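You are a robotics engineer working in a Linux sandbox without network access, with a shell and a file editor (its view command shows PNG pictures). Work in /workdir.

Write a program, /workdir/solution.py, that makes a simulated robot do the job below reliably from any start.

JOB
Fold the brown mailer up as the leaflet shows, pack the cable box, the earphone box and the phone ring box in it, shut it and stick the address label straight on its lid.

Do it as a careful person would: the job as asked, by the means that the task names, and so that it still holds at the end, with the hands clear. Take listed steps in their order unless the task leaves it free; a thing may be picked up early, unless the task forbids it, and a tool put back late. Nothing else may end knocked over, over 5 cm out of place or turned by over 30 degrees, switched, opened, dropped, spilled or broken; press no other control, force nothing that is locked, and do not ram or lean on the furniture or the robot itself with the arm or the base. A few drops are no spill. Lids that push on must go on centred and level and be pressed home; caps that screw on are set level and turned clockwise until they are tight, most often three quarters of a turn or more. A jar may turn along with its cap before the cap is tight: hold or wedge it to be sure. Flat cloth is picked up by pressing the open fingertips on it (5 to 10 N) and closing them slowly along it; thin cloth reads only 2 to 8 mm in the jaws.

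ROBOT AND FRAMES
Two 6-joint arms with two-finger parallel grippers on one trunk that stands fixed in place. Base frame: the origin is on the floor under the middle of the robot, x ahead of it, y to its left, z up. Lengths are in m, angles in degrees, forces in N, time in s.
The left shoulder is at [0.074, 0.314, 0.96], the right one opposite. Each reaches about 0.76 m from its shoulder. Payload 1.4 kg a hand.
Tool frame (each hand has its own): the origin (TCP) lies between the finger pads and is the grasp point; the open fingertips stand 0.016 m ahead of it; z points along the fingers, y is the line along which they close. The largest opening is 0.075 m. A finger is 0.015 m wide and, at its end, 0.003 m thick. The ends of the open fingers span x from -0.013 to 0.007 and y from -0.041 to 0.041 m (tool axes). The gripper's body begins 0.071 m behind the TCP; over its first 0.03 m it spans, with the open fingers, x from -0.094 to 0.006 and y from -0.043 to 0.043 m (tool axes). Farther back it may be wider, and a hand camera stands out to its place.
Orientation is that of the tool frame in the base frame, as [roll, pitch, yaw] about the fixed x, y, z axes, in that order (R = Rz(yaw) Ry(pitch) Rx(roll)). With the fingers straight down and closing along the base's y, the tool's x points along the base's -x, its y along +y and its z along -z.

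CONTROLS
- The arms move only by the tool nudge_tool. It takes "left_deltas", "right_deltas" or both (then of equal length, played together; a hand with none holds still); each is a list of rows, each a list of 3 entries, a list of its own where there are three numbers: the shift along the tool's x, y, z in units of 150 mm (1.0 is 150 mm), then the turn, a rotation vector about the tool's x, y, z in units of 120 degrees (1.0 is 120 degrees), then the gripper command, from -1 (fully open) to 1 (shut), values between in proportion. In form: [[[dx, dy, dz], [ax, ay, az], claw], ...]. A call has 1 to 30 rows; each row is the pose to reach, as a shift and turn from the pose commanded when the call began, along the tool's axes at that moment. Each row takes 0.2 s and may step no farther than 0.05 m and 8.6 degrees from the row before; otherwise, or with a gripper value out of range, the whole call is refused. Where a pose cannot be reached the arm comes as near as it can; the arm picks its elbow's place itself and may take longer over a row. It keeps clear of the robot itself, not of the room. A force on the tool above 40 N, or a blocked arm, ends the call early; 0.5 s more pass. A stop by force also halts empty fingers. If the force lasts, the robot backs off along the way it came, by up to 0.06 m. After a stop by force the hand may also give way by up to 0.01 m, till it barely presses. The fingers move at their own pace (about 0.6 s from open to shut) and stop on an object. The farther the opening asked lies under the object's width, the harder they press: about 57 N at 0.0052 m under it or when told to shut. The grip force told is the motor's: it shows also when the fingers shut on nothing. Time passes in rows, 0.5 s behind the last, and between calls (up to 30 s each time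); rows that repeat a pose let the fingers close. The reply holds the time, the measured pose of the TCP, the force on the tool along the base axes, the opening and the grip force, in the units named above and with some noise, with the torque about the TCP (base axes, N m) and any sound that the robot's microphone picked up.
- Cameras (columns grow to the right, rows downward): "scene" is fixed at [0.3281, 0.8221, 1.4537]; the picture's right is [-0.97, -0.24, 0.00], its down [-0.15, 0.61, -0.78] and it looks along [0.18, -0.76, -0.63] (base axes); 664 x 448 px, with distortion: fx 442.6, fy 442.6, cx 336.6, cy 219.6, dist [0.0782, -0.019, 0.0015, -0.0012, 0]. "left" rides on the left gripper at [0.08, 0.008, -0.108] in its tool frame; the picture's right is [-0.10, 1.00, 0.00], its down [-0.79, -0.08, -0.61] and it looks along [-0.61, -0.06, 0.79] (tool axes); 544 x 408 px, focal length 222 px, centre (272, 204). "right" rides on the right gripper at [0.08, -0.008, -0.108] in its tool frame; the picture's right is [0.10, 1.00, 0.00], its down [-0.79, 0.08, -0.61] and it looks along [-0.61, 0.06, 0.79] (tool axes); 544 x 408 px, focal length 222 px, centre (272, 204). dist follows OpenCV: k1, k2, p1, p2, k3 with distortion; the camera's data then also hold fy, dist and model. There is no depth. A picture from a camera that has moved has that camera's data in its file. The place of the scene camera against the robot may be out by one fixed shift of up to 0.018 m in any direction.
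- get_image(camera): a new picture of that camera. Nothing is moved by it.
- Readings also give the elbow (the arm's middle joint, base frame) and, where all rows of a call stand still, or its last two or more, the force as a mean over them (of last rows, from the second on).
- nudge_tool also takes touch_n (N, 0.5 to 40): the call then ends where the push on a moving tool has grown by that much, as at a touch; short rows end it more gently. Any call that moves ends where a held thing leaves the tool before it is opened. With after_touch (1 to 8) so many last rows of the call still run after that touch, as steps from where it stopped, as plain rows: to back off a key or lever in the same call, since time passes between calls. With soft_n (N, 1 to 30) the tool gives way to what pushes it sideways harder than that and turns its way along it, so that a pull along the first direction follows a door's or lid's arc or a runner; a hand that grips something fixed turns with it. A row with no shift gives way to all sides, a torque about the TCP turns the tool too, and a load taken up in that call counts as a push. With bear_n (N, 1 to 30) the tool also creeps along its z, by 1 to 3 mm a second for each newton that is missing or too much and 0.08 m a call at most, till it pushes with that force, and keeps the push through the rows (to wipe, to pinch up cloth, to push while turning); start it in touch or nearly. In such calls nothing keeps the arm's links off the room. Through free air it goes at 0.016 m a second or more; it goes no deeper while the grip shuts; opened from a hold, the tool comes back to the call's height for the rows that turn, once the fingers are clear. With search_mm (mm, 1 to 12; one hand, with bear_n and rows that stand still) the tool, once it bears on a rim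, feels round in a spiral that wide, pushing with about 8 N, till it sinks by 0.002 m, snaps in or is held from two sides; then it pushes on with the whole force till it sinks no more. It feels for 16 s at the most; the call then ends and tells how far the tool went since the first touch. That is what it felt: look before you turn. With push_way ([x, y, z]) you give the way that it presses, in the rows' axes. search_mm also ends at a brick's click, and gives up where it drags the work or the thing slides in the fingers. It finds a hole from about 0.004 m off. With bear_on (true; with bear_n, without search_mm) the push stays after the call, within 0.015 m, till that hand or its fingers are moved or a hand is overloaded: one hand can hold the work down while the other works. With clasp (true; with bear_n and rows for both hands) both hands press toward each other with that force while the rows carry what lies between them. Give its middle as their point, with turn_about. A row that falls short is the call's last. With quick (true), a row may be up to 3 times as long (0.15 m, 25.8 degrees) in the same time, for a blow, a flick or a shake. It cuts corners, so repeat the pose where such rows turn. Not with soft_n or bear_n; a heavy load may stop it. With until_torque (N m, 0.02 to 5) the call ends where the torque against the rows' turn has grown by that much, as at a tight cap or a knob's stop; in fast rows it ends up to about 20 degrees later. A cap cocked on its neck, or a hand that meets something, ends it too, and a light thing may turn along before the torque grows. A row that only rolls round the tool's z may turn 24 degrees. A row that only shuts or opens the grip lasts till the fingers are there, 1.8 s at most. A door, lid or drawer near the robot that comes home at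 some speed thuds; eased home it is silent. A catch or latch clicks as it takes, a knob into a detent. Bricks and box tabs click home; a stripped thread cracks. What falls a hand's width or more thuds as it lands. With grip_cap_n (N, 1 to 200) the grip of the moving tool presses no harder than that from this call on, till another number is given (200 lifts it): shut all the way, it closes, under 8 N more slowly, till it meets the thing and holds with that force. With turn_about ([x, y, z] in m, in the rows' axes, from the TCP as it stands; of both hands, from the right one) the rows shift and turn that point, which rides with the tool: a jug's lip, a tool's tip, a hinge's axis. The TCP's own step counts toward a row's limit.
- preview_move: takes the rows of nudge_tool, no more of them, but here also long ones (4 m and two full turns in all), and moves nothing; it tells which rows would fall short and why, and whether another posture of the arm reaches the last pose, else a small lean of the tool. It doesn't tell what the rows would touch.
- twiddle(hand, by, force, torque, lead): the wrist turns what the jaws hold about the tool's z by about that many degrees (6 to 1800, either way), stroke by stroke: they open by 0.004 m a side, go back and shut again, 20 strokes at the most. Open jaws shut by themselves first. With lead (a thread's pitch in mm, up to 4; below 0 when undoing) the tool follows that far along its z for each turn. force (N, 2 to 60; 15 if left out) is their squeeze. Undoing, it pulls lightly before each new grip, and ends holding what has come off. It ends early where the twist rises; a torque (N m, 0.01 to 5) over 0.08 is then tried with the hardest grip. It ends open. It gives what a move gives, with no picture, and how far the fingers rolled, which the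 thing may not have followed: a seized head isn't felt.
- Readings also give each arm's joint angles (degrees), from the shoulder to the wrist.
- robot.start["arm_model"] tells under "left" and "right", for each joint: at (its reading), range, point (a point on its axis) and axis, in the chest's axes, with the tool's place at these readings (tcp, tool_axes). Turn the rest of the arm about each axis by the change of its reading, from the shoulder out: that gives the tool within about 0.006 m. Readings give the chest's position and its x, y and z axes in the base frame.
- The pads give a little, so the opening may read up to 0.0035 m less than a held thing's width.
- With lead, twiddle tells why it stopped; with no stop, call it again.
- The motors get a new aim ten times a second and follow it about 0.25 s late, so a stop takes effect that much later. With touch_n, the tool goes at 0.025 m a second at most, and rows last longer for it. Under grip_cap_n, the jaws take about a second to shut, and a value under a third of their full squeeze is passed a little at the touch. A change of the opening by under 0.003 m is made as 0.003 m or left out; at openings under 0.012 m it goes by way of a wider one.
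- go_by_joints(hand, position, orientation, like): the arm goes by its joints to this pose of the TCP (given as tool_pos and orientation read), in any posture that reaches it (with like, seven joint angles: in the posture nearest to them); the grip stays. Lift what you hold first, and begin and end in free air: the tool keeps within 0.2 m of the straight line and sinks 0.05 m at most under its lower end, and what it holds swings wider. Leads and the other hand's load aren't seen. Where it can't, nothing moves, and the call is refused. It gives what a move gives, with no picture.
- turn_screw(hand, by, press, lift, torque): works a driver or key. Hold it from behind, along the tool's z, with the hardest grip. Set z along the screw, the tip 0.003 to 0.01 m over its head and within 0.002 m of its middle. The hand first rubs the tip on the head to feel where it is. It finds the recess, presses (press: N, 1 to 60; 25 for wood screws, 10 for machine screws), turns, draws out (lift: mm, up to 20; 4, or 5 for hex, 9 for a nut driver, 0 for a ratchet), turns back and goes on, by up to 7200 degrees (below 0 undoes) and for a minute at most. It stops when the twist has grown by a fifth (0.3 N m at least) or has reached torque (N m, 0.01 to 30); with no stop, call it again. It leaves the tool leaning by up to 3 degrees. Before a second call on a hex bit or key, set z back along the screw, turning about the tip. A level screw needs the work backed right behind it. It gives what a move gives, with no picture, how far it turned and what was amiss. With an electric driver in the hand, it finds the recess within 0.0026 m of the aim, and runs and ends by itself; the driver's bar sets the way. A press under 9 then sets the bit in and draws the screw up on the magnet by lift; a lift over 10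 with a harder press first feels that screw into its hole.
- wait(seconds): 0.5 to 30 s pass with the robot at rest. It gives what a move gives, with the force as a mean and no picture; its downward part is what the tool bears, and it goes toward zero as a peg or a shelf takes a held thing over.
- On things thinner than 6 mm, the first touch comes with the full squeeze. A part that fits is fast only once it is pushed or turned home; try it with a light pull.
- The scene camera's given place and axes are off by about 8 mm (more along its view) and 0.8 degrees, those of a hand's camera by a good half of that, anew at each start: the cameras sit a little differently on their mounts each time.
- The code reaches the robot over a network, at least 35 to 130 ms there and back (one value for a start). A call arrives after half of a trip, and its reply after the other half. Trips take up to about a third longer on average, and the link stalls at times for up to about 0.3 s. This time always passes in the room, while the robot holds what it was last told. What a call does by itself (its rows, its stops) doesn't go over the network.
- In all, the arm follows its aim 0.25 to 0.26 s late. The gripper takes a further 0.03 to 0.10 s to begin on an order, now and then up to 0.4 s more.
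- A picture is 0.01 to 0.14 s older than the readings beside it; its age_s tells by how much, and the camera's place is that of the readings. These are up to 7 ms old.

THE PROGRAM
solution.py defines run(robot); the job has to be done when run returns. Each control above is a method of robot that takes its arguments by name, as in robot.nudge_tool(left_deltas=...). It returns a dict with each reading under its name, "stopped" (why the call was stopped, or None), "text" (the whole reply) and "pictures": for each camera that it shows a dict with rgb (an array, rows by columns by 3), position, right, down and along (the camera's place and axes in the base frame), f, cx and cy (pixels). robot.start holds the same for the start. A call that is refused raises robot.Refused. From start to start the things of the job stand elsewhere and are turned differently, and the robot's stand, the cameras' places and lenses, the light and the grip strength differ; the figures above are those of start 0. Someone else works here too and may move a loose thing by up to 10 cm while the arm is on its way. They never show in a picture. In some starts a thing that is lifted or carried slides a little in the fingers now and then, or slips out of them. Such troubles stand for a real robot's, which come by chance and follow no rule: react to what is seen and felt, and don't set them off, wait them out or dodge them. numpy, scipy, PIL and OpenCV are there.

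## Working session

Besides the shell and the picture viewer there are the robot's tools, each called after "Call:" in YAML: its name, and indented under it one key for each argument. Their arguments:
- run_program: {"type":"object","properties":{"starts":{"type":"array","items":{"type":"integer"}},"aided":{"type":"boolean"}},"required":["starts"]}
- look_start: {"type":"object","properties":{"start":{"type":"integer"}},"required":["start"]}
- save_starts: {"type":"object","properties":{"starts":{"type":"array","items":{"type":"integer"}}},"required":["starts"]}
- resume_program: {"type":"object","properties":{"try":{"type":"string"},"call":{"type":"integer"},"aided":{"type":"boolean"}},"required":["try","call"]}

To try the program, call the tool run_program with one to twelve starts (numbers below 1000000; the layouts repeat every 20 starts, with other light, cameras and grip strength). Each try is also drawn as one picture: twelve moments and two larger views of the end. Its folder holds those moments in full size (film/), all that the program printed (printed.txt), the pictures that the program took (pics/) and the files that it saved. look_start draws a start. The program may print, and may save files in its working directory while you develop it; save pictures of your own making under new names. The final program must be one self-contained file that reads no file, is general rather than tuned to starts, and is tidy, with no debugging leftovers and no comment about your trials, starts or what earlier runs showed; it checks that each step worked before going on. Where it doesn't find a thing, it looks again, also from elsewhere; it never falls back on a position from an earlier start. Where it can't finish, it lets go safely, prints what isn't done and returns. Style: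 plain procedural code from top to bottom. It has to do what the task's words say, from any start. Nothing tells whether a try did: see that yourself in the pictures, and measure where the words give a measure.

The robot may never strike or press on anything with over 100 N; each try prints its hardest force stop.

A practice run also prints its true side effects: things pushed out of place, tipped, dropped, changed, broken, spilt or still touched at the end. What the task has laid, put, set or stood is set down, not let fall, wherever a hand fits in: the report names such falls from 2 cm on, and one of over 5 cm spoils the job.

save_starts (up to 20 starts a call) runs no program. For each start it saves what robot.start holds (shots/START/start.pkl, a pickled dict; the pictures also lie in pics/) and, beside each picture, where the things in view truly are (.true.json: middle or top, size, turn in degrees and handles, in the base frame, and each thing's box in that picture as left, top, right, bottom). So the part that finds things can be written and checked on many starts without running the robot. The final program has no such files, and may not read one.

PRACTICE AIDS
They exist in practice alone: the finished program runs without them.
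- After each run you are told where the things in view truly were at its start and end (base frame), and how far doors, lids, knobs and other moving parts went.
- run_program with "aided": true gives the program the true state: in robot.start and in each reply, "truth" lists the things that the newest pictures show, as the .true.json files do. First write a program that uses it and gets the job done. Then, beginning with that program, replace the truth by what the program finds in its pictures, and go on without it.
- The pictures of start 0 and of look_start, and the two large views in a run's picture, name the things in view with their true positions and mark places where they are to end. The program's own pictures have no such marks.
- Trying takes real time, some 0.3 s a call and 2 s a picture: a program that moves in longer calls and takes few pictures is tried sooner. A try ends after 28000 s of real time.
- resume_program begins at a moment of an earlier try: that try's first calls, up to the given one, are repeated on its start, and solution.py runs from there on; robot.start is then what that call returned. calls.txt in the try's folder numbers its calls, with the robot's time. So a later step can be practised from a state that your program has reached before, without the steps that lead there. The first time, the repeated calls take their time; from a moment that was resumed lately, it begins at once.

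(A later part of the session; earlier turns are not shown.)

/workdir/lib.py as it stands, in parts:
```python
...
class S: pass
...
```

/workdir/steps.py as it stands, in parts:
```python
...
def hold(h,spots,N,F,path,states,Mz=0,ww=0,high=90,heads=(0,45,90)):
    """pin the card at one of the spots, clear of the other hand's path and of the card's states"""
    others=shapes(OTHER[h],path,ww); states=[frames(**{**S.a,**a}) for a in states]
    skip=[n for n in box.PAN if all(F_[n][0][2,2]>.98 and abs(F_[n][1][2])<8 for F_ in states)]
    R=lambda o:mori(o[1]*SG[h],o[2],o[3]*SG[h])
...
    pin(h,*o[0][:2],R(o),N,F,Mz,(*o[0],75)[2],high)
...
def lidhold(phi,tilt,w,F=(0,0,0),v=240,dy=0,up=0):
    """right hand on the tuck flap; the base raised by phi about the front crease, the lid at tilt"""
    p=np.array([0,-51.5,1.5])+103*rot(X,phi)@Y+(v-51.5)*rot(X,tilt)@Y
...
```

View /workdir/v/a.png

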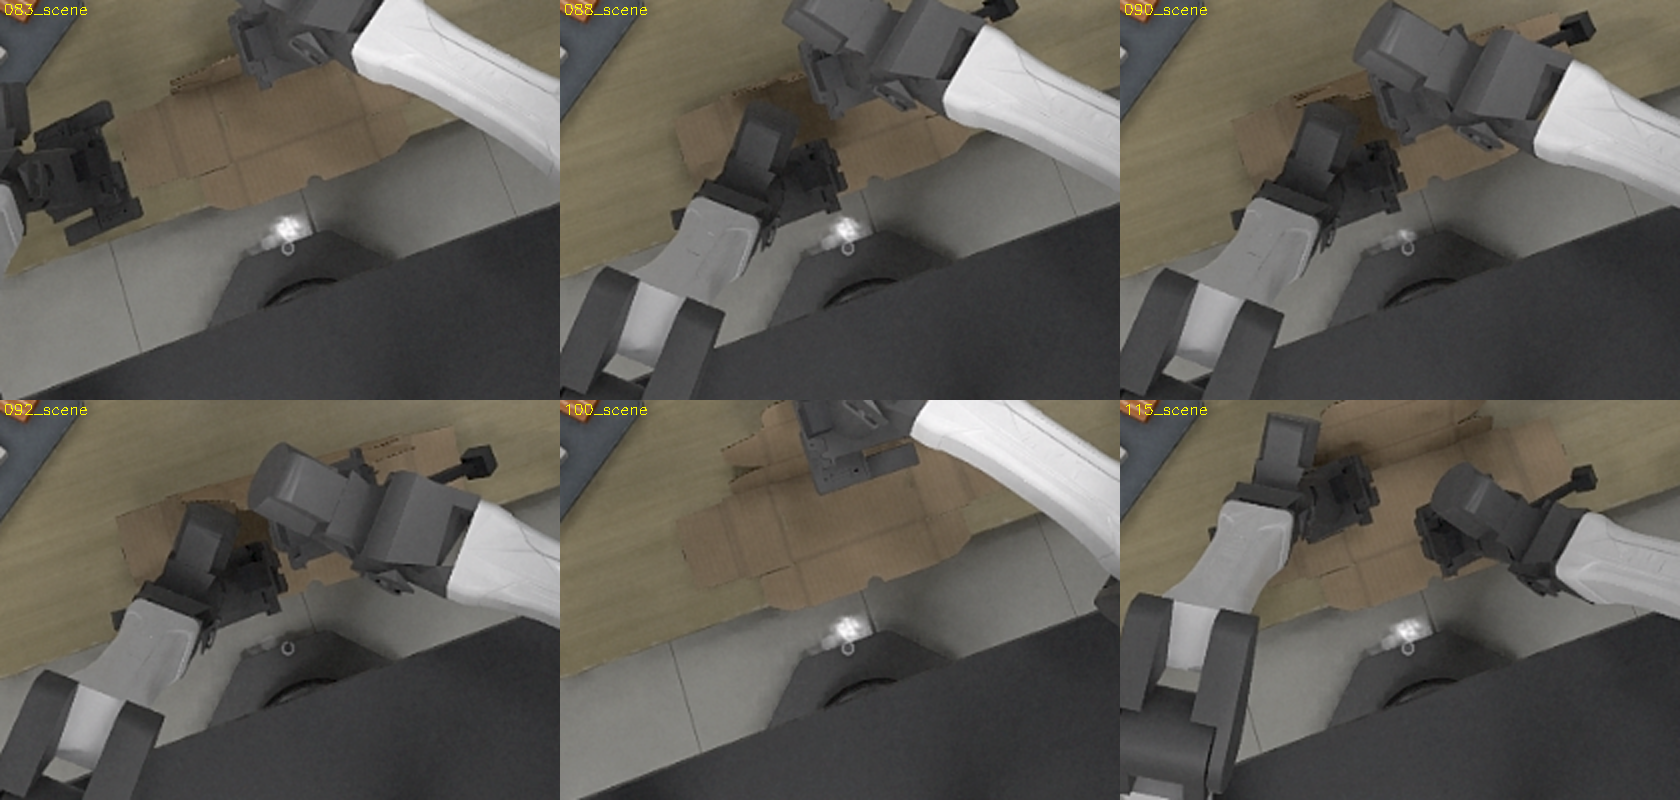

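```bash
cd /workdir && ls && cat lib.py
```

```text
__pycache__
bound.pkl
box.py
c1.py
c2.py
c3.py
c4.py
c5.py
cal.py
cal_10.json
cal_7.json
d1.py
d2.py
d3.py
d4.py
d5.py
d6.py
dev.py
dry.py
fit0.py
geo.py
geo0.py
k1.py
kin.py
lib.py
mont.py
pics
rect.py
runs
shots
solution.py
sph.npy
st
start0
steps.py
steps_old.py
t1.py
t2.py
t3.pkl
t3.py
t4.pkl
t4.py
t5.pkl
t5.py
t6.py
t7.py
t8.py
tex.npy
v
import numpy as np, pickle, os, glob, json, itertools
from kin import *
from cal import fk,qof,mount,crease_obs,crease_res,least_squares
from geo import boxes,sat,BODY,TABLE,sub,KJ
import box
from box import on,frames,held
np.set_printoptions(precision=3,suppress=True,linewidth=200)
H=('left','right'); SG={'left':-1,'right':1}; OTHER={'left':'right','right':'left'}
DOWN=rpy([180,0,180]); TIP=np.array([0,0,16.]); GP=np.array([0,0,4.])
class S: pass
class D: robot=None; dry=False; shots=[]
class Trouble(Exception): pass
NAMES={'front wall':'fw','back wall':'bw','lid':'lid','tuck flap':'tuck'}
for s in('left','right'):
    for a,b in(('front ear','fe'),('back ear','be'),('outer wall','ow'),('wall top','wt'),('inner wall','iw'),('lid wing','wing')): NAMES[s+' '+a]=s[0]+b
def call(name,**k):
    r=getattr(D.robot,name)(**k); S.n+=1; note(r); return r
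def note(r):
    if 'left_tool_pos' in r: S.read={k:v for k,v in r.items() if k not in('pictures','truth')}
    new={NAMES.get(t['name'][13:],t['name']):dict(t,t=S.read['clock']) for t in r.get('truth',[])}; S.truth.update(new)
    if 'brown mailer' in new and new['brown mailer']['tilt']<2:
        b=new['brown mailer']; Rb=rot([0,0,1],b['yaw'])
        for n,kids,e in(('bw',('lid','lbe','rbe'),(0,1,0)),('fw',('lfe','rfe'),(0,-1,0)),('low',('lwt',),(-1,0,0)),('row',('rwt',),(1,0,0))):
            k=next((k for k in kids if k in new),None)
            if n not in new and k:
                p=Rb.T@(np.array(new[k]['pivot'])-b['centre'])*1000; S.truth[n]=dict(t=S.read['clock'],now=(np.degrees(np.arctan2(p[2],p@e-(51.5 if e[1] else 88.3)))+90)%360-90)
def meas(h): return np.array(S.read[h+'_tool_pos']),rpy(S.read[h+'_orientation'])
def init(robot,key):
    D.robot=robot; D.key=key
    if robot.start['clock']>0.5:
        f=max(glob.glob('/workdir/st/%s_*.pkl'%key),key=lambda f:(abs(float(f[:-4].split('_')[-1])-robot.start['clock'])<.26,os.path.getmtime(f)))
        for k,v in pickle.load(open(f,'rb')).items(): setattr(S,k,v)
        print('resumed',f,robot.start['clock']); note(robot.start); return
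    S.n=0;S.truth={};S.step=0;S.a={};S.off={h:np.zeros(6) for h in H}; note(robot.start)
    S.cmd={h:meas(h) for h in H}; S.w={h:75. for h in H}; S.pose={}
    t=S.truth['brown mailer']; S.c=np.array(t['centre'][:2]+[.75]); S.Rm=rot([0,0,1],t['yaw'])
def mark(name):
    if D.dry: print('==',name); return
    call('wait',seconds=.5); print('== before',name,'call',S.n)
    pickle.dump({k:v for k,v in vars(S).items() if k[0]!='_'},open('/workdir/st/%s_%.2f.pkl'%(D.key,S.read['clock']),'wb'))
def mori(head=0,pitch=0,lean=0): return rot([0,0,1],90+head)@rot([1,0,0],lean)@rot([0,1,0],-pitch)@DOWN
def fA(w): return np.array([0,-w/2,16.])
def fB(w): return np.array([0,w/2,16.])
def world(p,R,tip): return S.c+S.Rm@(np.array(p,float)-R@tip)/1000,S.Rm@R
def W(h,p,R,w=None,tip=TIP,F=(0,0,0),M=(0,0,0)):
    """command that brings the point tip of the hand to p and loads it with F and M"""
    pw,Rw=world(p,R,tip); q=aik(h,pw,Rw)
    if q is None: raise Trouble('%s hand cannot reach %s'%(h,np.round(p)))
    _,_,P,A,_=fk(h,q,True); tau=np.cross(A,pw+Rw@tip/1000-P)@(S.Rm@np.array(F,float))+A@(S.Rm@np.array(M,float))
    return fk(h,q-S.off[h]+np.degrees(tau/KJ))+(w,(pw,Rw))
def compliance(h,p,R,tip):
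    pw,Rw=world(p,R,tip); _,_,P,A,_=fk(h,aik(h,pw,Rw),True); J=S.Rm.T@np.cross(A,pw+Rw@tip/1000-P).T; return 1000*(J/KJ)@J.T
def dense(p0,R0,w0,wps,step,ang):
    out=[]
    for wp in wps:
        p,R=wp[:2]; w=w0 if wp[2] is None else wp[2]
        rv=Rot.from_matrix(R0.T@R).as_rotvec(degrees=True)
        n=int(max(1,np.ceil(np.linalg.norm(p-p0)*1000/step),np.ceil(np.linalg.norm(rv)/ang)))
        out+=[(p0+(p-p0)*k/n,R0@Rot.from_rotvec(rv*k/n,degrees=True).as_matrix(),w) for k in range(1,n+1)]
        p0,R0,w0=p,R,w
    return out
def audit(P):
    m=dict(slack=99,body=99,hands=99)
    for k in range(max(map(len,P.values()))):
        at={h:P[h][k] if h in P else S.cmd[h]+(S.w[h],) for h in H}; sl={h:slack(h,*at[h][:2]) for h in H}
        m['slack']=min(m['slack'],*[sl[h] for h in P])
        if min(sl.values())<-50: continue
        B={h:boxes(h,*at[h]) for h in H}
        m['hands']=min(m['hands'],sat(B['left'],B['right'])); m['body']=min(m['body'],*[sat(sub(B[h],slice(0,9)),BODY) for h in P])
    return m
def move(left=None,right=None,step=30,ang=7,**kw):
    I={h:w for h,w in(('left',left),('right',right)) if w}
    P={h:dense(*S.cmd[h],S.w[h],w,step,ang) for h,w in I.items()}; n=max(map(len,P.values()))
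    for h in P: P[h]+=[P[h][-1]]*(n-len(P[h]))
    m=audit(P)
    if m['slack']<3 or min(m['body'],m['hands'])<5: print('  !!',list(P),{k:round(float(v)) for k,v in m.items()})
    i=0
    while i<n:
        j=min(n,i+30)
        for h in P:
            j=next((k for k in range(i,j) if np.trace(S.cmd[h][1].T@P[h][k][1])<0.15),j)
        a={h+'_deltas':[[(S.cmd[h][1].T@(p-S.cmd[h][0])/.15).tolist(),(Rot.from_matrix(S.cmd[h][1].T@R).as_rotvec(degrees=True)/120).tolist(),float(1-w/37.5)] for p,R,w in P[h][i:j]] for h in P}
        if not D.dry:
            if min(m['body'],m['hands'])<5 or m['slack']<3:
                t=call('preview_move',**a)['text']
                if 'fall short' in t: raise Trouble(t[:200])
            r=call('nudge_tool',**a,**kw)
            extra={k:r[k] for k in r if not k.startswith(('left_','right_','chest','stopped')) and k not in('text','clock','truth','pictures') and 'allow' not in k and 'stops so far' not in k}
            if extra: print('   extra:',extra)
            if r['stopped'] or 'out of reach' in r['text']: raise Trouble('stopped: %s'%r['stopped'])
        for h in P: S.cmd[h]=P[h][j-1][:2]; S.w[h]=P[h][j-1][2]
        i=j
    for h in I: S.pose[h]=I[h][-1][3]
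def go(h,*wps,**kw): move(**{h:list(wps)},**kw)
def true(h): return S.pose[h] if D.dry else fk(h,qof(S.read,h)+S.off[h])
def at(h,tip=TIP):
    p,R=true(h); return S.Rm.T@((p-S.c)*1000+R@tip)
def ori(h): return S.Rm.T@true(h)[1]
def force(h): return S.Rm.T@np.array(S.read[h+'_ft_force'])
def snap(*cams,tag=''):
    if D.dry: return
    for c in cams:
        pic=call('get_image',camera=c)['pictures'][c]
        D.shots.append(dict(cam=c,tag=tag,pic=pic,read=dict(S.read),truth=dict(S.truth),c=S.c,Rm=S.Rm,a=dict(S.a),off=dict(S.off)))
    return pic
def dump(): pickle.dump(D.shots,open('shots.pkl','wb'))
def rep(h,tag='',tip=TIP):
    if D.dry: return
    t=S.truth['brown mailer']; old=lambda t:'' if t['t']==S.read['clock'] else '?'
    print(tag,h[0],*np.round(at(h,tip)).astype(int),'F',*np.round(force(h)).astype(int),'w%.1f'%(S.read[h+'_gripper_width']*1000),'|',*np.round(S.Rm.T@(np.array(t['centre'])-S.c)*1000).astype(int),'%.0f'%t['yaw'],str(t['tilt'])+old(t),'|',*['%s=%.0f%s'%(n,t['now'],old(t)) for n,t in sorted(S.truth.items()) if n in box.PAN and abs(t['now'])>1.5 and (not S.watch or n in S.watch)])
S.watch=()
def look(*cams,**expect):
    S.a.update(expect)
    if D.dry: return
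    snap(*(cams or('scene','left','right')),tag='look'); t=S.truth['brown mailer']
    S.c=np.array(t['centre'][:2]+[.75]); S.Rm=rot([0,0,1],t['yaw'])
    S.a.update({n:t['now'] for n,t in S.truth.items() if n in box.PAN and t['t']==S.read['clock']})
def absolute(h,p,R,w=None): return fk(h,aik(h,np.array(p),R)-S.off[h])+(w,(np.array(p),R))
def park(*hs): move(**{h:[absolute(h,(.27,-.33*SG[h],1.0),rot([0,0,1],30*SG[h])@DOWN)] for h in hs},step=45,ang=8)
def calibrate(key): S.off={h:np.array(v) for h,v in json.load(open('/workdir/cal_%s.json'%key)).items()}
def runsteps(robot,key,steps):
    init(robot,key)
    try:
        for k,f in enumerate(steps):
            if k<S.step: continue
            S.step=k; mark(f.__name__); f()
        S.step=len(steps); mark('end')
    except Trouble as e: print('TROUBLE',e)
    snap('scene','left','right'); dump()
def room(h,wp,w,others=(),states=(),skip=()):
    """margins (mm) of a command: joints, robot's body, other hand, table, card"""
    m=[3*slack(h,*wp[:2])]
    if m[0]<0: return m
    b=boxes(h,*wp[:2],w); p,R=wp[3]
    P=np.vstack(box.cloud(h,w)); P=(P[P[:,2]<0]@R.T+(p-S.c)*1000)@S.Rm
    return m+[sat(sub(b,slice(0,9)),BODY),min([sat(b,o) for o in others],default=99),2*sat(sub(boxes(h,p,R,w),slice(2,None)),TABLE),
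              min([2*box.clear(P,F,skip)[0] for F in states],default=99)]
def best(options,margins,label=''):
    def score(o):
        try: m=margins(o)
        except Trouble: return -99,[]
        return min(m)+.02*np.minimum(m,40).sum(),m
    (s,m),o=max(((score(o),o) for o in options),key=lambda t:t[0][0]); print('  best',label,o,np.round(m)); return o
def shapes(h,wps,w): return [boxes(h,*wp[:2],w) for wp in wps]
def load(h,tip=TIP):
    """force and moment that the hand exerts at tip, from how far the joints trail their command"""
    if D.dry: return np.zeros(3),np.zeros(3)
    q=qof(S.read,h); p,R,P,A,_=fk(h,q,True); J=np.c_[np.cross(A,p+R@tip/1000-P),A]
    w=np.linalg.solve(J.T@J+1e-5*np.eye(6),J.T@(KJ*np.radians(aik(h,*S.cmd[h])-q))); return S.Rm.T@w[:3],S.Rm.T@w[3:]

def rest(t):
    if not D.dry: call('wait',seconds=t)
```

```bash
cd /workdir && cat steps.py && cat box.py
```

```text
from lib import *
X,Y,Z=np.eye(3)
def pin(h,x,y,R,N,F=(0,0),Mz=0,w=0,high=90):
    """press the fingertips on the card"""
    p=np.array([x,y,3.]); go(h,W(h,p+high*Z-50*R[:,2]*[1,1,0],R,w),W(h,p+12*Z,R),step=40); a=at(h)-p; go(h,W(h,p,R,F=-3*Z),step=4)
    b=at(h)-p; p=at(h); go(h,W(h,p,R,F=(*F,-N),M=Mz*Z),step=12); rep(h,'pin %s %s'%(a.round(),b.round()))
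def slide(h,x,y,turn):
    p,R=at(h),ori(h); c0,R0,y0=S.c,S.Rm,yaw(); c1=np.array([x,y,.75]); way=(c1-c0)*1000+(rot(Z,turn)-R0)@p; path=[W(h,p,R,F=-7*Z)]
    for t in np.linspace(0,1,6)[1:]:
        S.c=c0+t*(c1-c0); S.Rm=rot(Z,y0+t*(turn-y0)); path.append(W(h,p,R,F=-7*Z+4*S.Rm.T@way/(np.linalg.norm(way)+3)))
    go(h,*path,step=12); p=at(h); go(h,W(h,p,ori(h),F=-12*Z),step=12); rep(h,'slid')
def unpin(h,up=80):
    p,R=at(h),ori(h); go(h,W(h,p+3*Z,R),W(h,p+up*Z-50*R[:,2]*[1,1,0],R),step=25)
def yaw(): return np.degrees(np.arctan2(S.Rm[1,0],S.Rm[0,0]))
def drag(x,y,turn):
    R={h:mori(45*SG[h],20,0) for h in H}; p={h:np.array([100.*SG[h],10,3]) for h in H}
    move(**{h:[W(h,p[h]+90*Z,R[h],0),W(h,p[h]+12*Z,R[h])] for h in H},step=40)
    move(**{h:[W(h,p[h],R[h],F=-8*Z)] for h in H},step=4); p={h:at(h) for h in H}
    c0,R0,y0=S.c,S.Rm,yaw(); c1=np.array([x,y,.75]); path={h:[] for h in H}
    way={h:(c1-c0)*1000+(rot(Z,turn)-R0)@p[h] for h in H}
    for t in np.linspace(0,1,6)[1:]:
        S.c=c0+t*(c1-c0); S.Rm=rot(Z,y0+t*(turn-y0))
        for h in H: path[h].append(W(h,p[h],R[h],F=-8*Z+4.5*S.Rm.T@way[h]/(np.linalg.norm(way[h])+3)))
    move(**path,step=12); rep('left'); rep('right'); move(**{h:[W(h,at(h)+3*Z,R[h]),W(h,at(h)+90*Z,R[h])] for h in H},step=25); park(*H); look(); rep('right','dragged')
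def catch(h,edge,inw,R,w,tip,pre,gap=7):
    """plant the tip outside an edge and load it against the edge; returns the table's level"""
    edge=np.array([*edge,0.]); inw=np.array([*inw,0.]); p=edge-gap*inw
    go(h,W(h,p+70*Z,R,w,tip),W(h,p+9*Z,R,w,tip),step=40); go(h,W(h,p-4*Z,R,w,tip),step=4); edge[2]=at(h,tip)[2] if not D.dry else 3
    C=compliance(h,edge,R,tip); go(h,W(h,edge,R,w,tip,inw*pre-Z*(C[2]@inw*pre+3)/C[2,2]),step=8); rep(h,'catch',tip)
    return edge[2]
def spring(a): return np.clip(np.minimum(a,20+.23*(a-20)),0,40)
def square(): calibrate(D.key); park(*H); look(); drag(.335,-.04,-90); print(S.c)
def hold(h,spots,N,F,path,states,Mz=0,ww=0,high=90,heads=(0,45,90)):
    """pin the card at one of the spots, clear of the other hand's path and of the card's states"""
    others=shapes(OTHER[h],path,ww); states=[frames(**{**S.a,**a}) for a in states]
    skip=[n for n in box.PAN if all(F_[n][0][2,2]>.98 and abs(F_[n][1][2])<8 for F_ in states)]
    R=lambda o:mori(o[1]*SG[h],o[2],o[3]*SG[h])
    o=best([o for o in itertools.product(spots,heads,(5,15,25,35),(0,-15,15,30)) if o[3]==0 or o[0][2:]==(0,)],lambda o:room(h,W(h,(*o[0][:2],3),R(o),F=(*F,-N)),(*o[0],75)[2],others,states,skip),'pin')
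    pin(h,*o[0][:2],R(o),N,F,Mz,(*o[0],75)[2],high)
def chain(a): return dict(bw=a,lid=min(9,.55*a),tuck=0)
def tuckarc(a,R,w,pre,t,dz=0,x=72.5,z=1.5):
    p=on('tuck',x,228,z,**chain(a)); r=p-[x,51.5,1.5]
    return W('right',p+dz*Z,R,w,fA(w),-pre*X+t*np.cross(X,r)/np.linalg.norm(r))
def backarc(a,f): return touch('right','tuck',(45,228),chain(a) if f else dict(bw=a),mori(0,np.clip(20-a/5,-5,20),50),f,side=-f*X)
def tucklift(pre=5.5):
    h='right'; w=60; A=fA(w); p0=best((10,15,20,25,30),lambda p:room(h,tuckarc(0,mori(0,p,8),w,pre,0),w)[:1]+[60-p]); R=lambda a:mori(0,p0+min(a,22),8); angs=range(5,31,5)
    hold('left',[(-45,38)],30,(pre/2,0),[tuckarc(a,R(a),w,pre,.5) for a in(0,30)],[chain(30)],-.5,60,heads=(0,))
    z0=catch(h,(72.5,228),(-1,0),R(0),w,A,pre); go(h,tuckarc(0,R(0),w,pre,0,z0-1.5),step=5)
    go(h,*[tuckarc(a,R(a),w,pre,.5,z0-1.5) for a in angs],step=25); rest(10); snap('scene'); rep(h,'up',A)
    go(h,tuckarc(30,R(30),w,-5,0)); unpin('left'); look('scene','right',bw=15); rep(h,'off',A)
def tuckpush():
    h='right'; a0=S.a['bw']; p=on('tuck',0,228,**S.a)*[1,1,0]+2*Z; R=mori(0,20-a0/5,50); go(h,W(h,p+[100,0,70],R,0))
    hold('left',[(-65,0,55)],24,(0,1),[backarc(a,1) for a in(50,78)],[chain(80)])
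    go(h,W(h,p+[88,0,0],R),W(h,p+[48,0,0],R),step=12); rep(h,'in')
    go(h,*[backarc(a,1) for a in np.linspace(a0+12,78,6)],step=25); rest(10); snap('scene'); rep(h,'held')
    go(h,*[backarc(a,0) for a in(60,45,28)],step=40); unpin('left'); look('scene','right',bw=48); rep(h,'off')
def backfold():
    h='right'; hold('left',[(-175,10),(-190,10)],22,(0,1),[backarc(136,1)],[chain(a) for a in(90,110,125,137)],.1,heads=(90,))
    go(h,*[backarc(a,1) for a in np.linspace(S.a['bw'],136,7)],step=30); rest(30); snap('scene'); rep(h,'held')
    go(h,*[backarc(a,0) for a in(115,90,65)],step=40); go(h,W(h,at(h)+[70,0,0],ori(h))); look('scene','right',bw=80); rep(h,'off')
def touch(h,n,xy,a,R,f,w=0,tip=TIP,gap=0,flat=0,side=0):
    """command that lays the fingers against the outside of panel n at angles a and pushes with f"""
    Rn,t=frames(**{**S.a,**a})[n]; away=-Rn[:,2]*[1,1,1-flat]; away/=np.linalg.norm(away)
    p=Rn@(*xy,0)+t+np.arange(50)[:,None]*away; P=box.fingers(w); P=P[P[:,1]*tip[1]>=0]
    Q=(p[:,None]+(P-tip)@R.T-t)@Rn; k=np.argmin(((Q[...,2]>0)&(box.outside(Q,n)<0)).any(1))
    return W(h,p[k]+gap*away,R,w,tip,f*Rn[:,2]+side)
def lidhold(phi,tilt,w,F=(0,0,0),v=240,dy=0,up=0):
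    """right hand on the tuck flap; the base raised by phi about the front crease, the lid at tilt"""
    p=np.array([0,-51.5,1.5])+103*rot(X,phi)@Y+(v-51.5)*rot(X,tilt)@Y
    return W('right',p+[35,dy,up],mori(90,10,90-tilt),w,GP,F)
def frontcrease():
    h='right'; T=on('tuck',35,261.5,**S.a); R=mori(90,10,-10); A=fA(75)
    go(h,W(h,T+[100,15,20],R,75,A),W(h,T+[0,15,15],R,75,A)); go(h,W(h,T+[0,15,-25],R,75,A),step=15)
    go(h,lidhold(0,100,75,dy=-30),step=15); rep(h,'hook'); go(h,lidhold(0,100,30,dy=-10),*[lidhold(0,100,0)]*3,step=10); snap('scene'); rep(h,'grip'); unpin('left')
    go(h,lidhold(0,100,0,up=50),step=15); S.c=np.array([.40,S.c[1],.75]); S.Rm=rot(Z,-90); go(h,lidhold(0,100,0,up=50),lidhold(0,100,0),step=10); c=S.c; look('scene'); rep(h,'moved %s'%(S.c-c))
    hold('left',[(-70,-85,0)],14,(0,0),[lidhold(45,111,0),lidhold(0,100,0)],[dict(bw=100)])
    for phi in(15,30,45): go(h,lidhold(phi,100+phi/4,0,1.5*Z),step=15); snap('scene'); rep(h,phi)
    rest(15); go(h,lidhold(20,105,0),lidhold(0,95,0),step=15); go(h,lidhold(0,95,75)); go(h,lidhold(0,95,75,up=50)); unpin('left'); park('left'); look(fw=25,bw=80); rep(h,'off')
def frontpush():
    h='right'; R=mori(90,20,-20); a0=S.a['fw']; arc=lambda a,f,gap=0:touch(h,'fw',(55,-98),dict(fw=a),R,f,gap=gap,flat=float(a<60))
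    go(h,W(h,(120,-80,200),R,0),W(h,(55,-120,90),R))
    hold('left',[(-70,15,0),(-55,15,0),(-70,15,20),(-80,15)],22,(0,-2),[arc(90,3),arc(140,3)],[dict(fw=137),dict(fw=60)])
    go(h,arc(a0,0,12),step=15); rep(h,'in')
    for angs in((a0+8,a0+20),(60,75),(90,105),(120,140)): go(h,*[arc(a,3) for a in angs],step=10); snap('scene'); rep(h,angs[1])
    rest(25); go(h,*[arc(a,0) for a in(115,90,60)],step=15); go(h,W(h,at(h)+70*Z,R)); look(fw=80); rep(h,'off')
import numpy as np
from kin import rot
def mirror(P): return P+[(-x,y) for x,y in P[::-1]]
PAN={'base':(None,None,None,mirror([(88.3,-51.5),(88.3,51.5)])),
 'fw':('base',(0,-51.5),(-1,0),mirror([(85,-51.5),(85,-109.5)])),
 'bw':('base',(0,51.5),(1,0),mirror([(85,51.5),(85,109.3)])),
 'lid':('bw',(0,109.3),(1,0),mirror([(77,109.3),(77,209)])),
 'tuck':('lid',(0,209),(1,0),mirror([(73.3,209),(72,243),(66,256),(52,261.5)]))}
for s,n in((1,'r'),(-1,'l')):
    ear=[(85,108),(105.6,106),(131.3,91.8),(132.5,60.5),(128,54.5),(85,54.5)]
    PAN[n+'be']=('bw',(85*s,0),(0,-s),[(x*s,y) for x,y in ear])
    PAN[n+'fe']=('fw',(85*s,0),(0,-s),[(x*s,-y) for x,y in ear])
    PAN[n+'ow']=('base',(88.3*s,0),(0,-s),[(88.3*s,-53.2),(146.4*s,-53.2),(146.4*s,53.2),(88.3*s,53.2)])
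    PAN[n+'wt']=(n+'ow',(146.4*s,0),(0,-s),[(146.4*s,-49),(153.1*s,-49),(153.1*s,49),(146.4*s,49)])
    PAN[n+'iw']=(n+'wt',(153.1*s,0),(0,-s),[(153.1*s,-49),(208.6*s,-46.6),(208.6*s,46.6),(153.1*s,49)])
    PAN[n+'wing']=('lid',(76.8*s,0),(0,-s),[(x*s,y) for x,y in[(76.8,203),(126,186.6),(126.5,154.5),(112,135),(99,120.5),(86,113),(76.8,111.5)]])
def frames(**a):
    F={'base':(np.eye(3),np.zeros(3))}
    for n,(par,p,ax,_) in PAN.items():
        if par:
            r=rot((*ax,0),a.get(n,0)); p=np.array((*p,1.5)); R,t=F[par]; F[n]=(R@r,R@(p-r@p)+t)
    return F
def on(n,x,y,z=1.5,**a):
    R,t=frames(**a)[n]; return R@np.array((x,y,z),float)+t
def grid(x0,x1,y0,y1,z0,z1,s=9):
    ax=[np.linspace(a,b,int(abs(b-a)/s)+2) for a,b in((x0,x1),(y0,y1),(z0,z1))]
    P=np.stack(np.meshgrid(*ax,indexing='ij'),-1); m=np.ones(P.shape[:3],bool); m[1:-1,1:-1,1:-1]=False
    return P[m]
FZ=np.array([16,13,10,5,-1,-8,-15.5,-24,-33,-43,-53,-70]);FX=np.array([1,-1.5,-6.9,-11.4,-16.8,-23,-29,-36,-44,-53,-62,-80]);FT=np.array([3.2,3.2,3.3,3.6,4.3,5.2,7,10.5,14.5,18.5,22,24])
FING=np.array([(x,y,z) for z,x0,t in zip(FZ,FX,FT) for x in np.linspace(x0,6.5,int((6.5-x0)/7)+2) for y in(0,t*(0.35+0.65*(x-x0)/(6.5-x0)))])
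FINE=np.array([(x,y,z) for z in np.arange(16,-70,-2.5) for x0,t in[(np.interp(-z,-FZ,FX),np.interp(-z,-FZ,FT))] for x in np.linspace(x0,6.5,int((6.5-x0)/4)+2) for y in(0,t*(0.35+0.65*(x-x0)/(6.5-x0)))])
def fingers(w): return np.vstack([FINE*[1,-1,1]-[0,w/2,0],FINE+[0,w/2,0]])
def outside(Q,n):
    V=np.array(PAN[n][3]); E=np.roll(V,-1,0)-V
    N=E[:,::-1]*[1,-1]/np.linalg.norm(E,axis=1)[:,None]; N*=np.sign(((V-V.mean(0))*N).sum(1))[:,None]
    return (Q[...,:2]@N.T-(V*N).sum(1)).max(-1)
BULK=np.vstack([grid(-96,8,-44,44,-103,-70),grid(-74,-14,-28,28,-190,-100),grid(62,100,-28,12,-140,-88),grid(0,70,-16,6,-125,-105)])
def cloud(h,w):
    """finger A, finger B, bulk (tool frame, mm)"""
    return FING*[1,-1,1]-[0,w/2,0],FING+[0,w/2,0],BULK*[1,1 if h=='right' else -1,1]
def pdist(P,n,F):
    R,t=F[n]; Q=(P-t)@R; V=np.array(PAN[n][3]); E=np.roll(V,-1,0)-V
    N=E[:,::-1]*[1,-1]/np.linalg.norm(E,axis=1)[:,None]; N*=np.sign(((V-V.mean(0))*N).sum(1))[:,None]
    d=(Q[:,:2]@N.T-(V*N).sum(1)).max(1)
    return np.hypot(np.maximum(d,0),Q[:,2]-1.5)-1.5
def clear(P,F,skip=()):
    return min((pdist(P,n,F).min(),n) for n in PAN if n not in skip)
def held(n,x,y,az,cam=1,**a):
    """tool pose gripping panel n at flat (x,y); az: flat direction from the grip to the hand's body; cam: side of the camera"""
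    b=np.array([np.cos(np.radians(az)),np.sin(np.radians(az)),0]); z=-b; xt=cam*np.cross([0,0,1],b)
    R,t=frames(**a)[n]; return R@np.array((x,y,1.5))+t,R@np.array([xt,np.cross(z,xt),z]).T
```

```bash
cd /workdir && python3 - <<'E'
s=open('steps.py').read()
s=s.replace("S.c=np.array([.40,S.c[1],.75])","S.c=np.array([.44,S.c[1],.75])")
s=s.replace("hold('left',[(-70,-85,0)],14,(0,0),[lidhold(45,111,0),lidhold(0,100,0)],[dict(bw=100)])","hold('left',[(-70,-82,0)],14,(0,0),[lidhold(45,95,0),lidhold(0,100,0)],[dict(bw=110)])")
s=s.replace("lidhold(phi,100+phi/4,0,1.5*Z)","lidhold(phi,100-phi/9,0,1.5*Z)")
open('steps.py','w').write(s)
E
cat solution.py; cat dry.py; sed -n 50,60p runs/042_start10/calls.txt; ls st | tail -20
```

```text
import sys; sys.path.insert(0,'/workdir')
from steps import *
def run(robot): runsteps(robot,'10',[square,tucklift,tuckpush,backfold,frontcrease,frontpush])
import sys,pickle,json,lib,solution
from lib import *
class Mock: pass
m=Mock(); m.start=pickle.load(open('shots/%s/start.pkl'%sys.argv[1],'rb')); m.start['truth']=sum([json.load(open(f))['things'] for f in glob.glob('shots/%s/pics/*.true.json'%sys.argv[1])],[])
if len(sys.argv)>2:
    m.start['clock']=float(sys.argv[2]); lib.note=lambda r:0
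D.dry=True; lib.dump=lambda:0; solution.run(m)
50 124.4 s wait
51 124.5 s get_image
52 126.8 s nudge_tool
53 128.0 s nudge_tool
54 128.1 s get_image
55 128.2 s get_image
56 129.3 s wait
57 133.7 s nudge_tool
58 134.9 s nudge_tool
59 136.8 s nudge_tool
60 138.8 s nudge_tool
10_17.90.pkl
10_175.70.pkl
10_180.00.pkl
10_180.70.pkl
10_230.60.pkl
10_230.80.pkl
10_38.60.pkl
10_39.70.pkl
10_45.50.pkl
10_48.40.pkl
10_49.90.pkl
10_51.00.pkl
10_59.30.pkl
10_65.00.pkl
10_66.10.pkl
10_71.80.pkl
10_79.70.pkl
10_83.30.pkl
10_83.70.pkl
10_84.40.pkl
```

Call:
resume_program:
  try: "042_start10"
  call: 56
  aided: true

```text
start 10: the program ran to its end; ended at 233 s after 54 calls; force stops 0; side effects: ob box is still touched; picture: runs/043_start10/film.png
truly, at the start (base frame, m): brown mailer middle [0.42, -0.037, 0.751], turned -96.0 degrees; cable box middle [0.519, 0.364, 0.762], turned 41.0 degrees; brown mailer inside top [0.424, -0.037, 0.753], turned -96.0 degrees; earphone box middle [0.568, 0.303, 0.762], turned 33.0 degrees; phone ring box middle [0.616, 0.242, 0.762], turned 44.0 degrees; address label middle [0.511, -0.415, 0.825], turned -90.0 degrees; brown mailer right front ear middle [0.33, -0.135, 0.751], turned to -0.0 degrees (shut 90.0, open 0.0); brown mailer front wall middle [0.34, -0.028, 0.751], turned to 0.0 degrees (shut 90.0, open 0.0); brown mailer right outer wall middle [0.407, -0.153, 0.751], turned to -0.0 degrees (shut 90.0, open 0.0); brown mailer right wall top middle [0.404, -0.185, 0.751], turned to -0.0 degrees (shut 90.0, open 0.0); brown mailer right inner wall middle [0.4, -0.217, 0.751], turned to -0.0 degrees (shut 90.0, open 0.0); brown mailer left front ear middle [0.353, 0.079, 0.751], turned to -0.0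 degrees (shut 90.0, open 0.0); brown mailer right back ear middle [0.487, -0.152, 0.751], turned to 0.0 degrees (shut 90.0, open 0.0); brown mailer back wall middle [0.5, -0.045, 0.751], turned to -0.0 degrees (shut 90.0, open 0.0); brown mailer left outer wall middle [0.433, 0.08, 0.751], turned to -0.0 degrees (shut 90.0, open 0.0); brown mailer left wall top middle [0.436, 0.112, 0.751], turned to -0.0 degrees (shut 90.0, open 0.0)
truly, at the end (base frame, m): brown mailer middle [0.428, -0.039, 0.751], turned -90.0 degrees; cable box middle [0.519, 0.364, 0.762], turned 41.0 degrees; brown mailer inside top [0.432, -0.039, 0.753], turned -90.0 degrees; earphone box middle [0.568, 0.303, 0.762], turned 33.0 degrees; phone ring box middle [0.616, 0.242, 0.762], turned 44.0 degrees; address label middle [0.511, -0.415, 0.825], turned -90.0 degrees; brown mailer left outer wall middle [0.429, 0.078, 0.752], turned to 0.7 degrees (shut 90.0, open 0.0); brown mailer left back ear middle [0.49, 0.068, 0.777], turned to -1.3 degrees (shut 90.0, open 0.0); brown mailer left wall top middle [0.429, 0.111, 0.752], turned to 0.0 degrees (shut 90.0, open 0.0); brown mailer back wall middle [0.489, -0.04, 0.779], turned to 70.6 degrees (shut 90.0, open 0.0); brown mailer left front ear middle [0.35, 0.069, 0.756], turned to 0.9 degrees (shut 90.0, open 0.0); brown mailer left lid wing middle [0.516, 0.058, 0.854], turned to 0.0 degrees (shut 90.0, open 0.0); brown mailer left inner wall middle [0.429, 0.142, 0.753], turned to 0.1 degrees (shut 90.0, open 0.0); brown mailer right front ear middle [0.349, -0.146, 0.756], turned to 0.1 degrees (shut 90.0, open 0.0); brown mailer front wall middle [0.348, -0.039, 0.756], turned to 9.4 degrees (shut 90.0, open 0.0); brown mailer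 lid middle [0.515, -0.04, 0.854], turned to 0.6 degrees (shut 90.0, open 0.0)
truly, parts that move: brown mailer right front ear turns from 90 (shut) to 0 (open) degrees: -0 at the start, -0 to 0.1 on the way, 0.1 at the end; brown mailer front wall turns from 90 (shut) to 0 (open) degrees: 0 at the start, 0 to 37.3 on the way, 9.4 at the end; brown mailer right outer wall turns from 90 (shut) to 0 (open) degrees: -0 at the start, -0 to 0.7 on the way, 0.7 at the end; brown mailer right wall top turns from 90 (shut) to 0 (open) degrees: -0 at the start, -0 to -0 on the way, -0 at the end; brown mailer right inner wall turns from 90 (shut) to 0 (open) degrees: -0 at the start, -0.1 to -0 on the way, -0.1 at the end; brown mailer left front ear turns from 90 (shut) to 0 (open) degrees: -0 at the start, -1.4 to 0.9 on the way, 0.9 at the end; brown mailer right back ear turns from 90 (shut) to 0 (open) degrees: 0 at the start, -0.7 to 0 on the way, -0.7 at the end; brown mailer back wall turns from 90 (shut) to 0 (open) degrees: -0 at the start, -0 to 98.1 on the way, 70.6 at the end
resumed /workdir/st/10_129.30.pkl 129.3
== before frontcrease call 57
hook r 32 -7 174 F -1 1 0 w75.0 | 0 0 2 -91 0 | bw=96 fw=-2 lid=2
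grip r 32 21 179 F 0 0 1 w2.0 | 0 0 2 -91 0 | bw=98 lid=2
moved [-0.012  0.     0.   ] r 31 31 181 F -2 0 3 w2.0 | 0 0 2 -90 0 | bw=95 lid=2 tuck=3
  best pin ((-70, -82, 0), 90, 35, -15) [115.  67.  76.  54. 116.]
pin [-3. -1. 15.] [-5. -4.  1.] l -79 -87 2 F 0 0 16 w0.0 | 1 1 2 -90 0 | bw=95 lid=2 tuck=3
15 r 31 25 202 F 0 0 -3 w2.0 | 1 0 12 -90 12 | bw=95? fw=11
30 r 32 19 226 F 1 -3 -5 w2.0 | 1 -5 25 -90 26 | bw=95? fw=25
  !! ['right'] {'slack': -1, 'body': 99, 'hands': 99}
45 r 32 8 246 F -1 -1 -5 w2.0 | 1 -10 34 -90 38 | bw=95? fw=37
  !! ['right'] {'slack': -1, 'body': 99, 'hands': 99}
off r 34 35 229 F 0 0 1 w75.0 | 0 0 1 -90 0 | bw=78 fw=9
== before frontpush call 87
  best pin ((-70, 15, 0), 90, 15, 0) [124. 174.  20. 125.  17.]
   extra: {'the left forearm leant on something, up to 7 N': ''}
pin [ 2. 13. 24.] [4. 9. 6.] l -70 16 1 F 0 3 19 w0.0 | 0 0 1 -90 0 | bw=71 fw=9
in r 54 -124 8 F 0 0 2 w0.0 | 0 0 1 -90 0 | bw=71 fw=9
29.3 r 47 -87 34 F -1 0 -1 w0.0 | 0 0 1 -90 0 | bw=71 fw=9
75 r 49 -45 60 F 1 -1 0 w0.0 | 0 0 1 -90 0 | bw=71 fw=9
105 r 54 -28 58 F 1 -2 0 w0.0 | 0 0 1 -90 0 | bw=71 fw=9
140 r 58 -16 35 F -1 0 0 w0.0 | 0 0 1 -90 0 | bw=71 fw=9
off r 55 -85 103 F 0 -1 -1 w0.0 | 0 0 1 -90 0 | bw=71 fw=9
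== before end call 107
```

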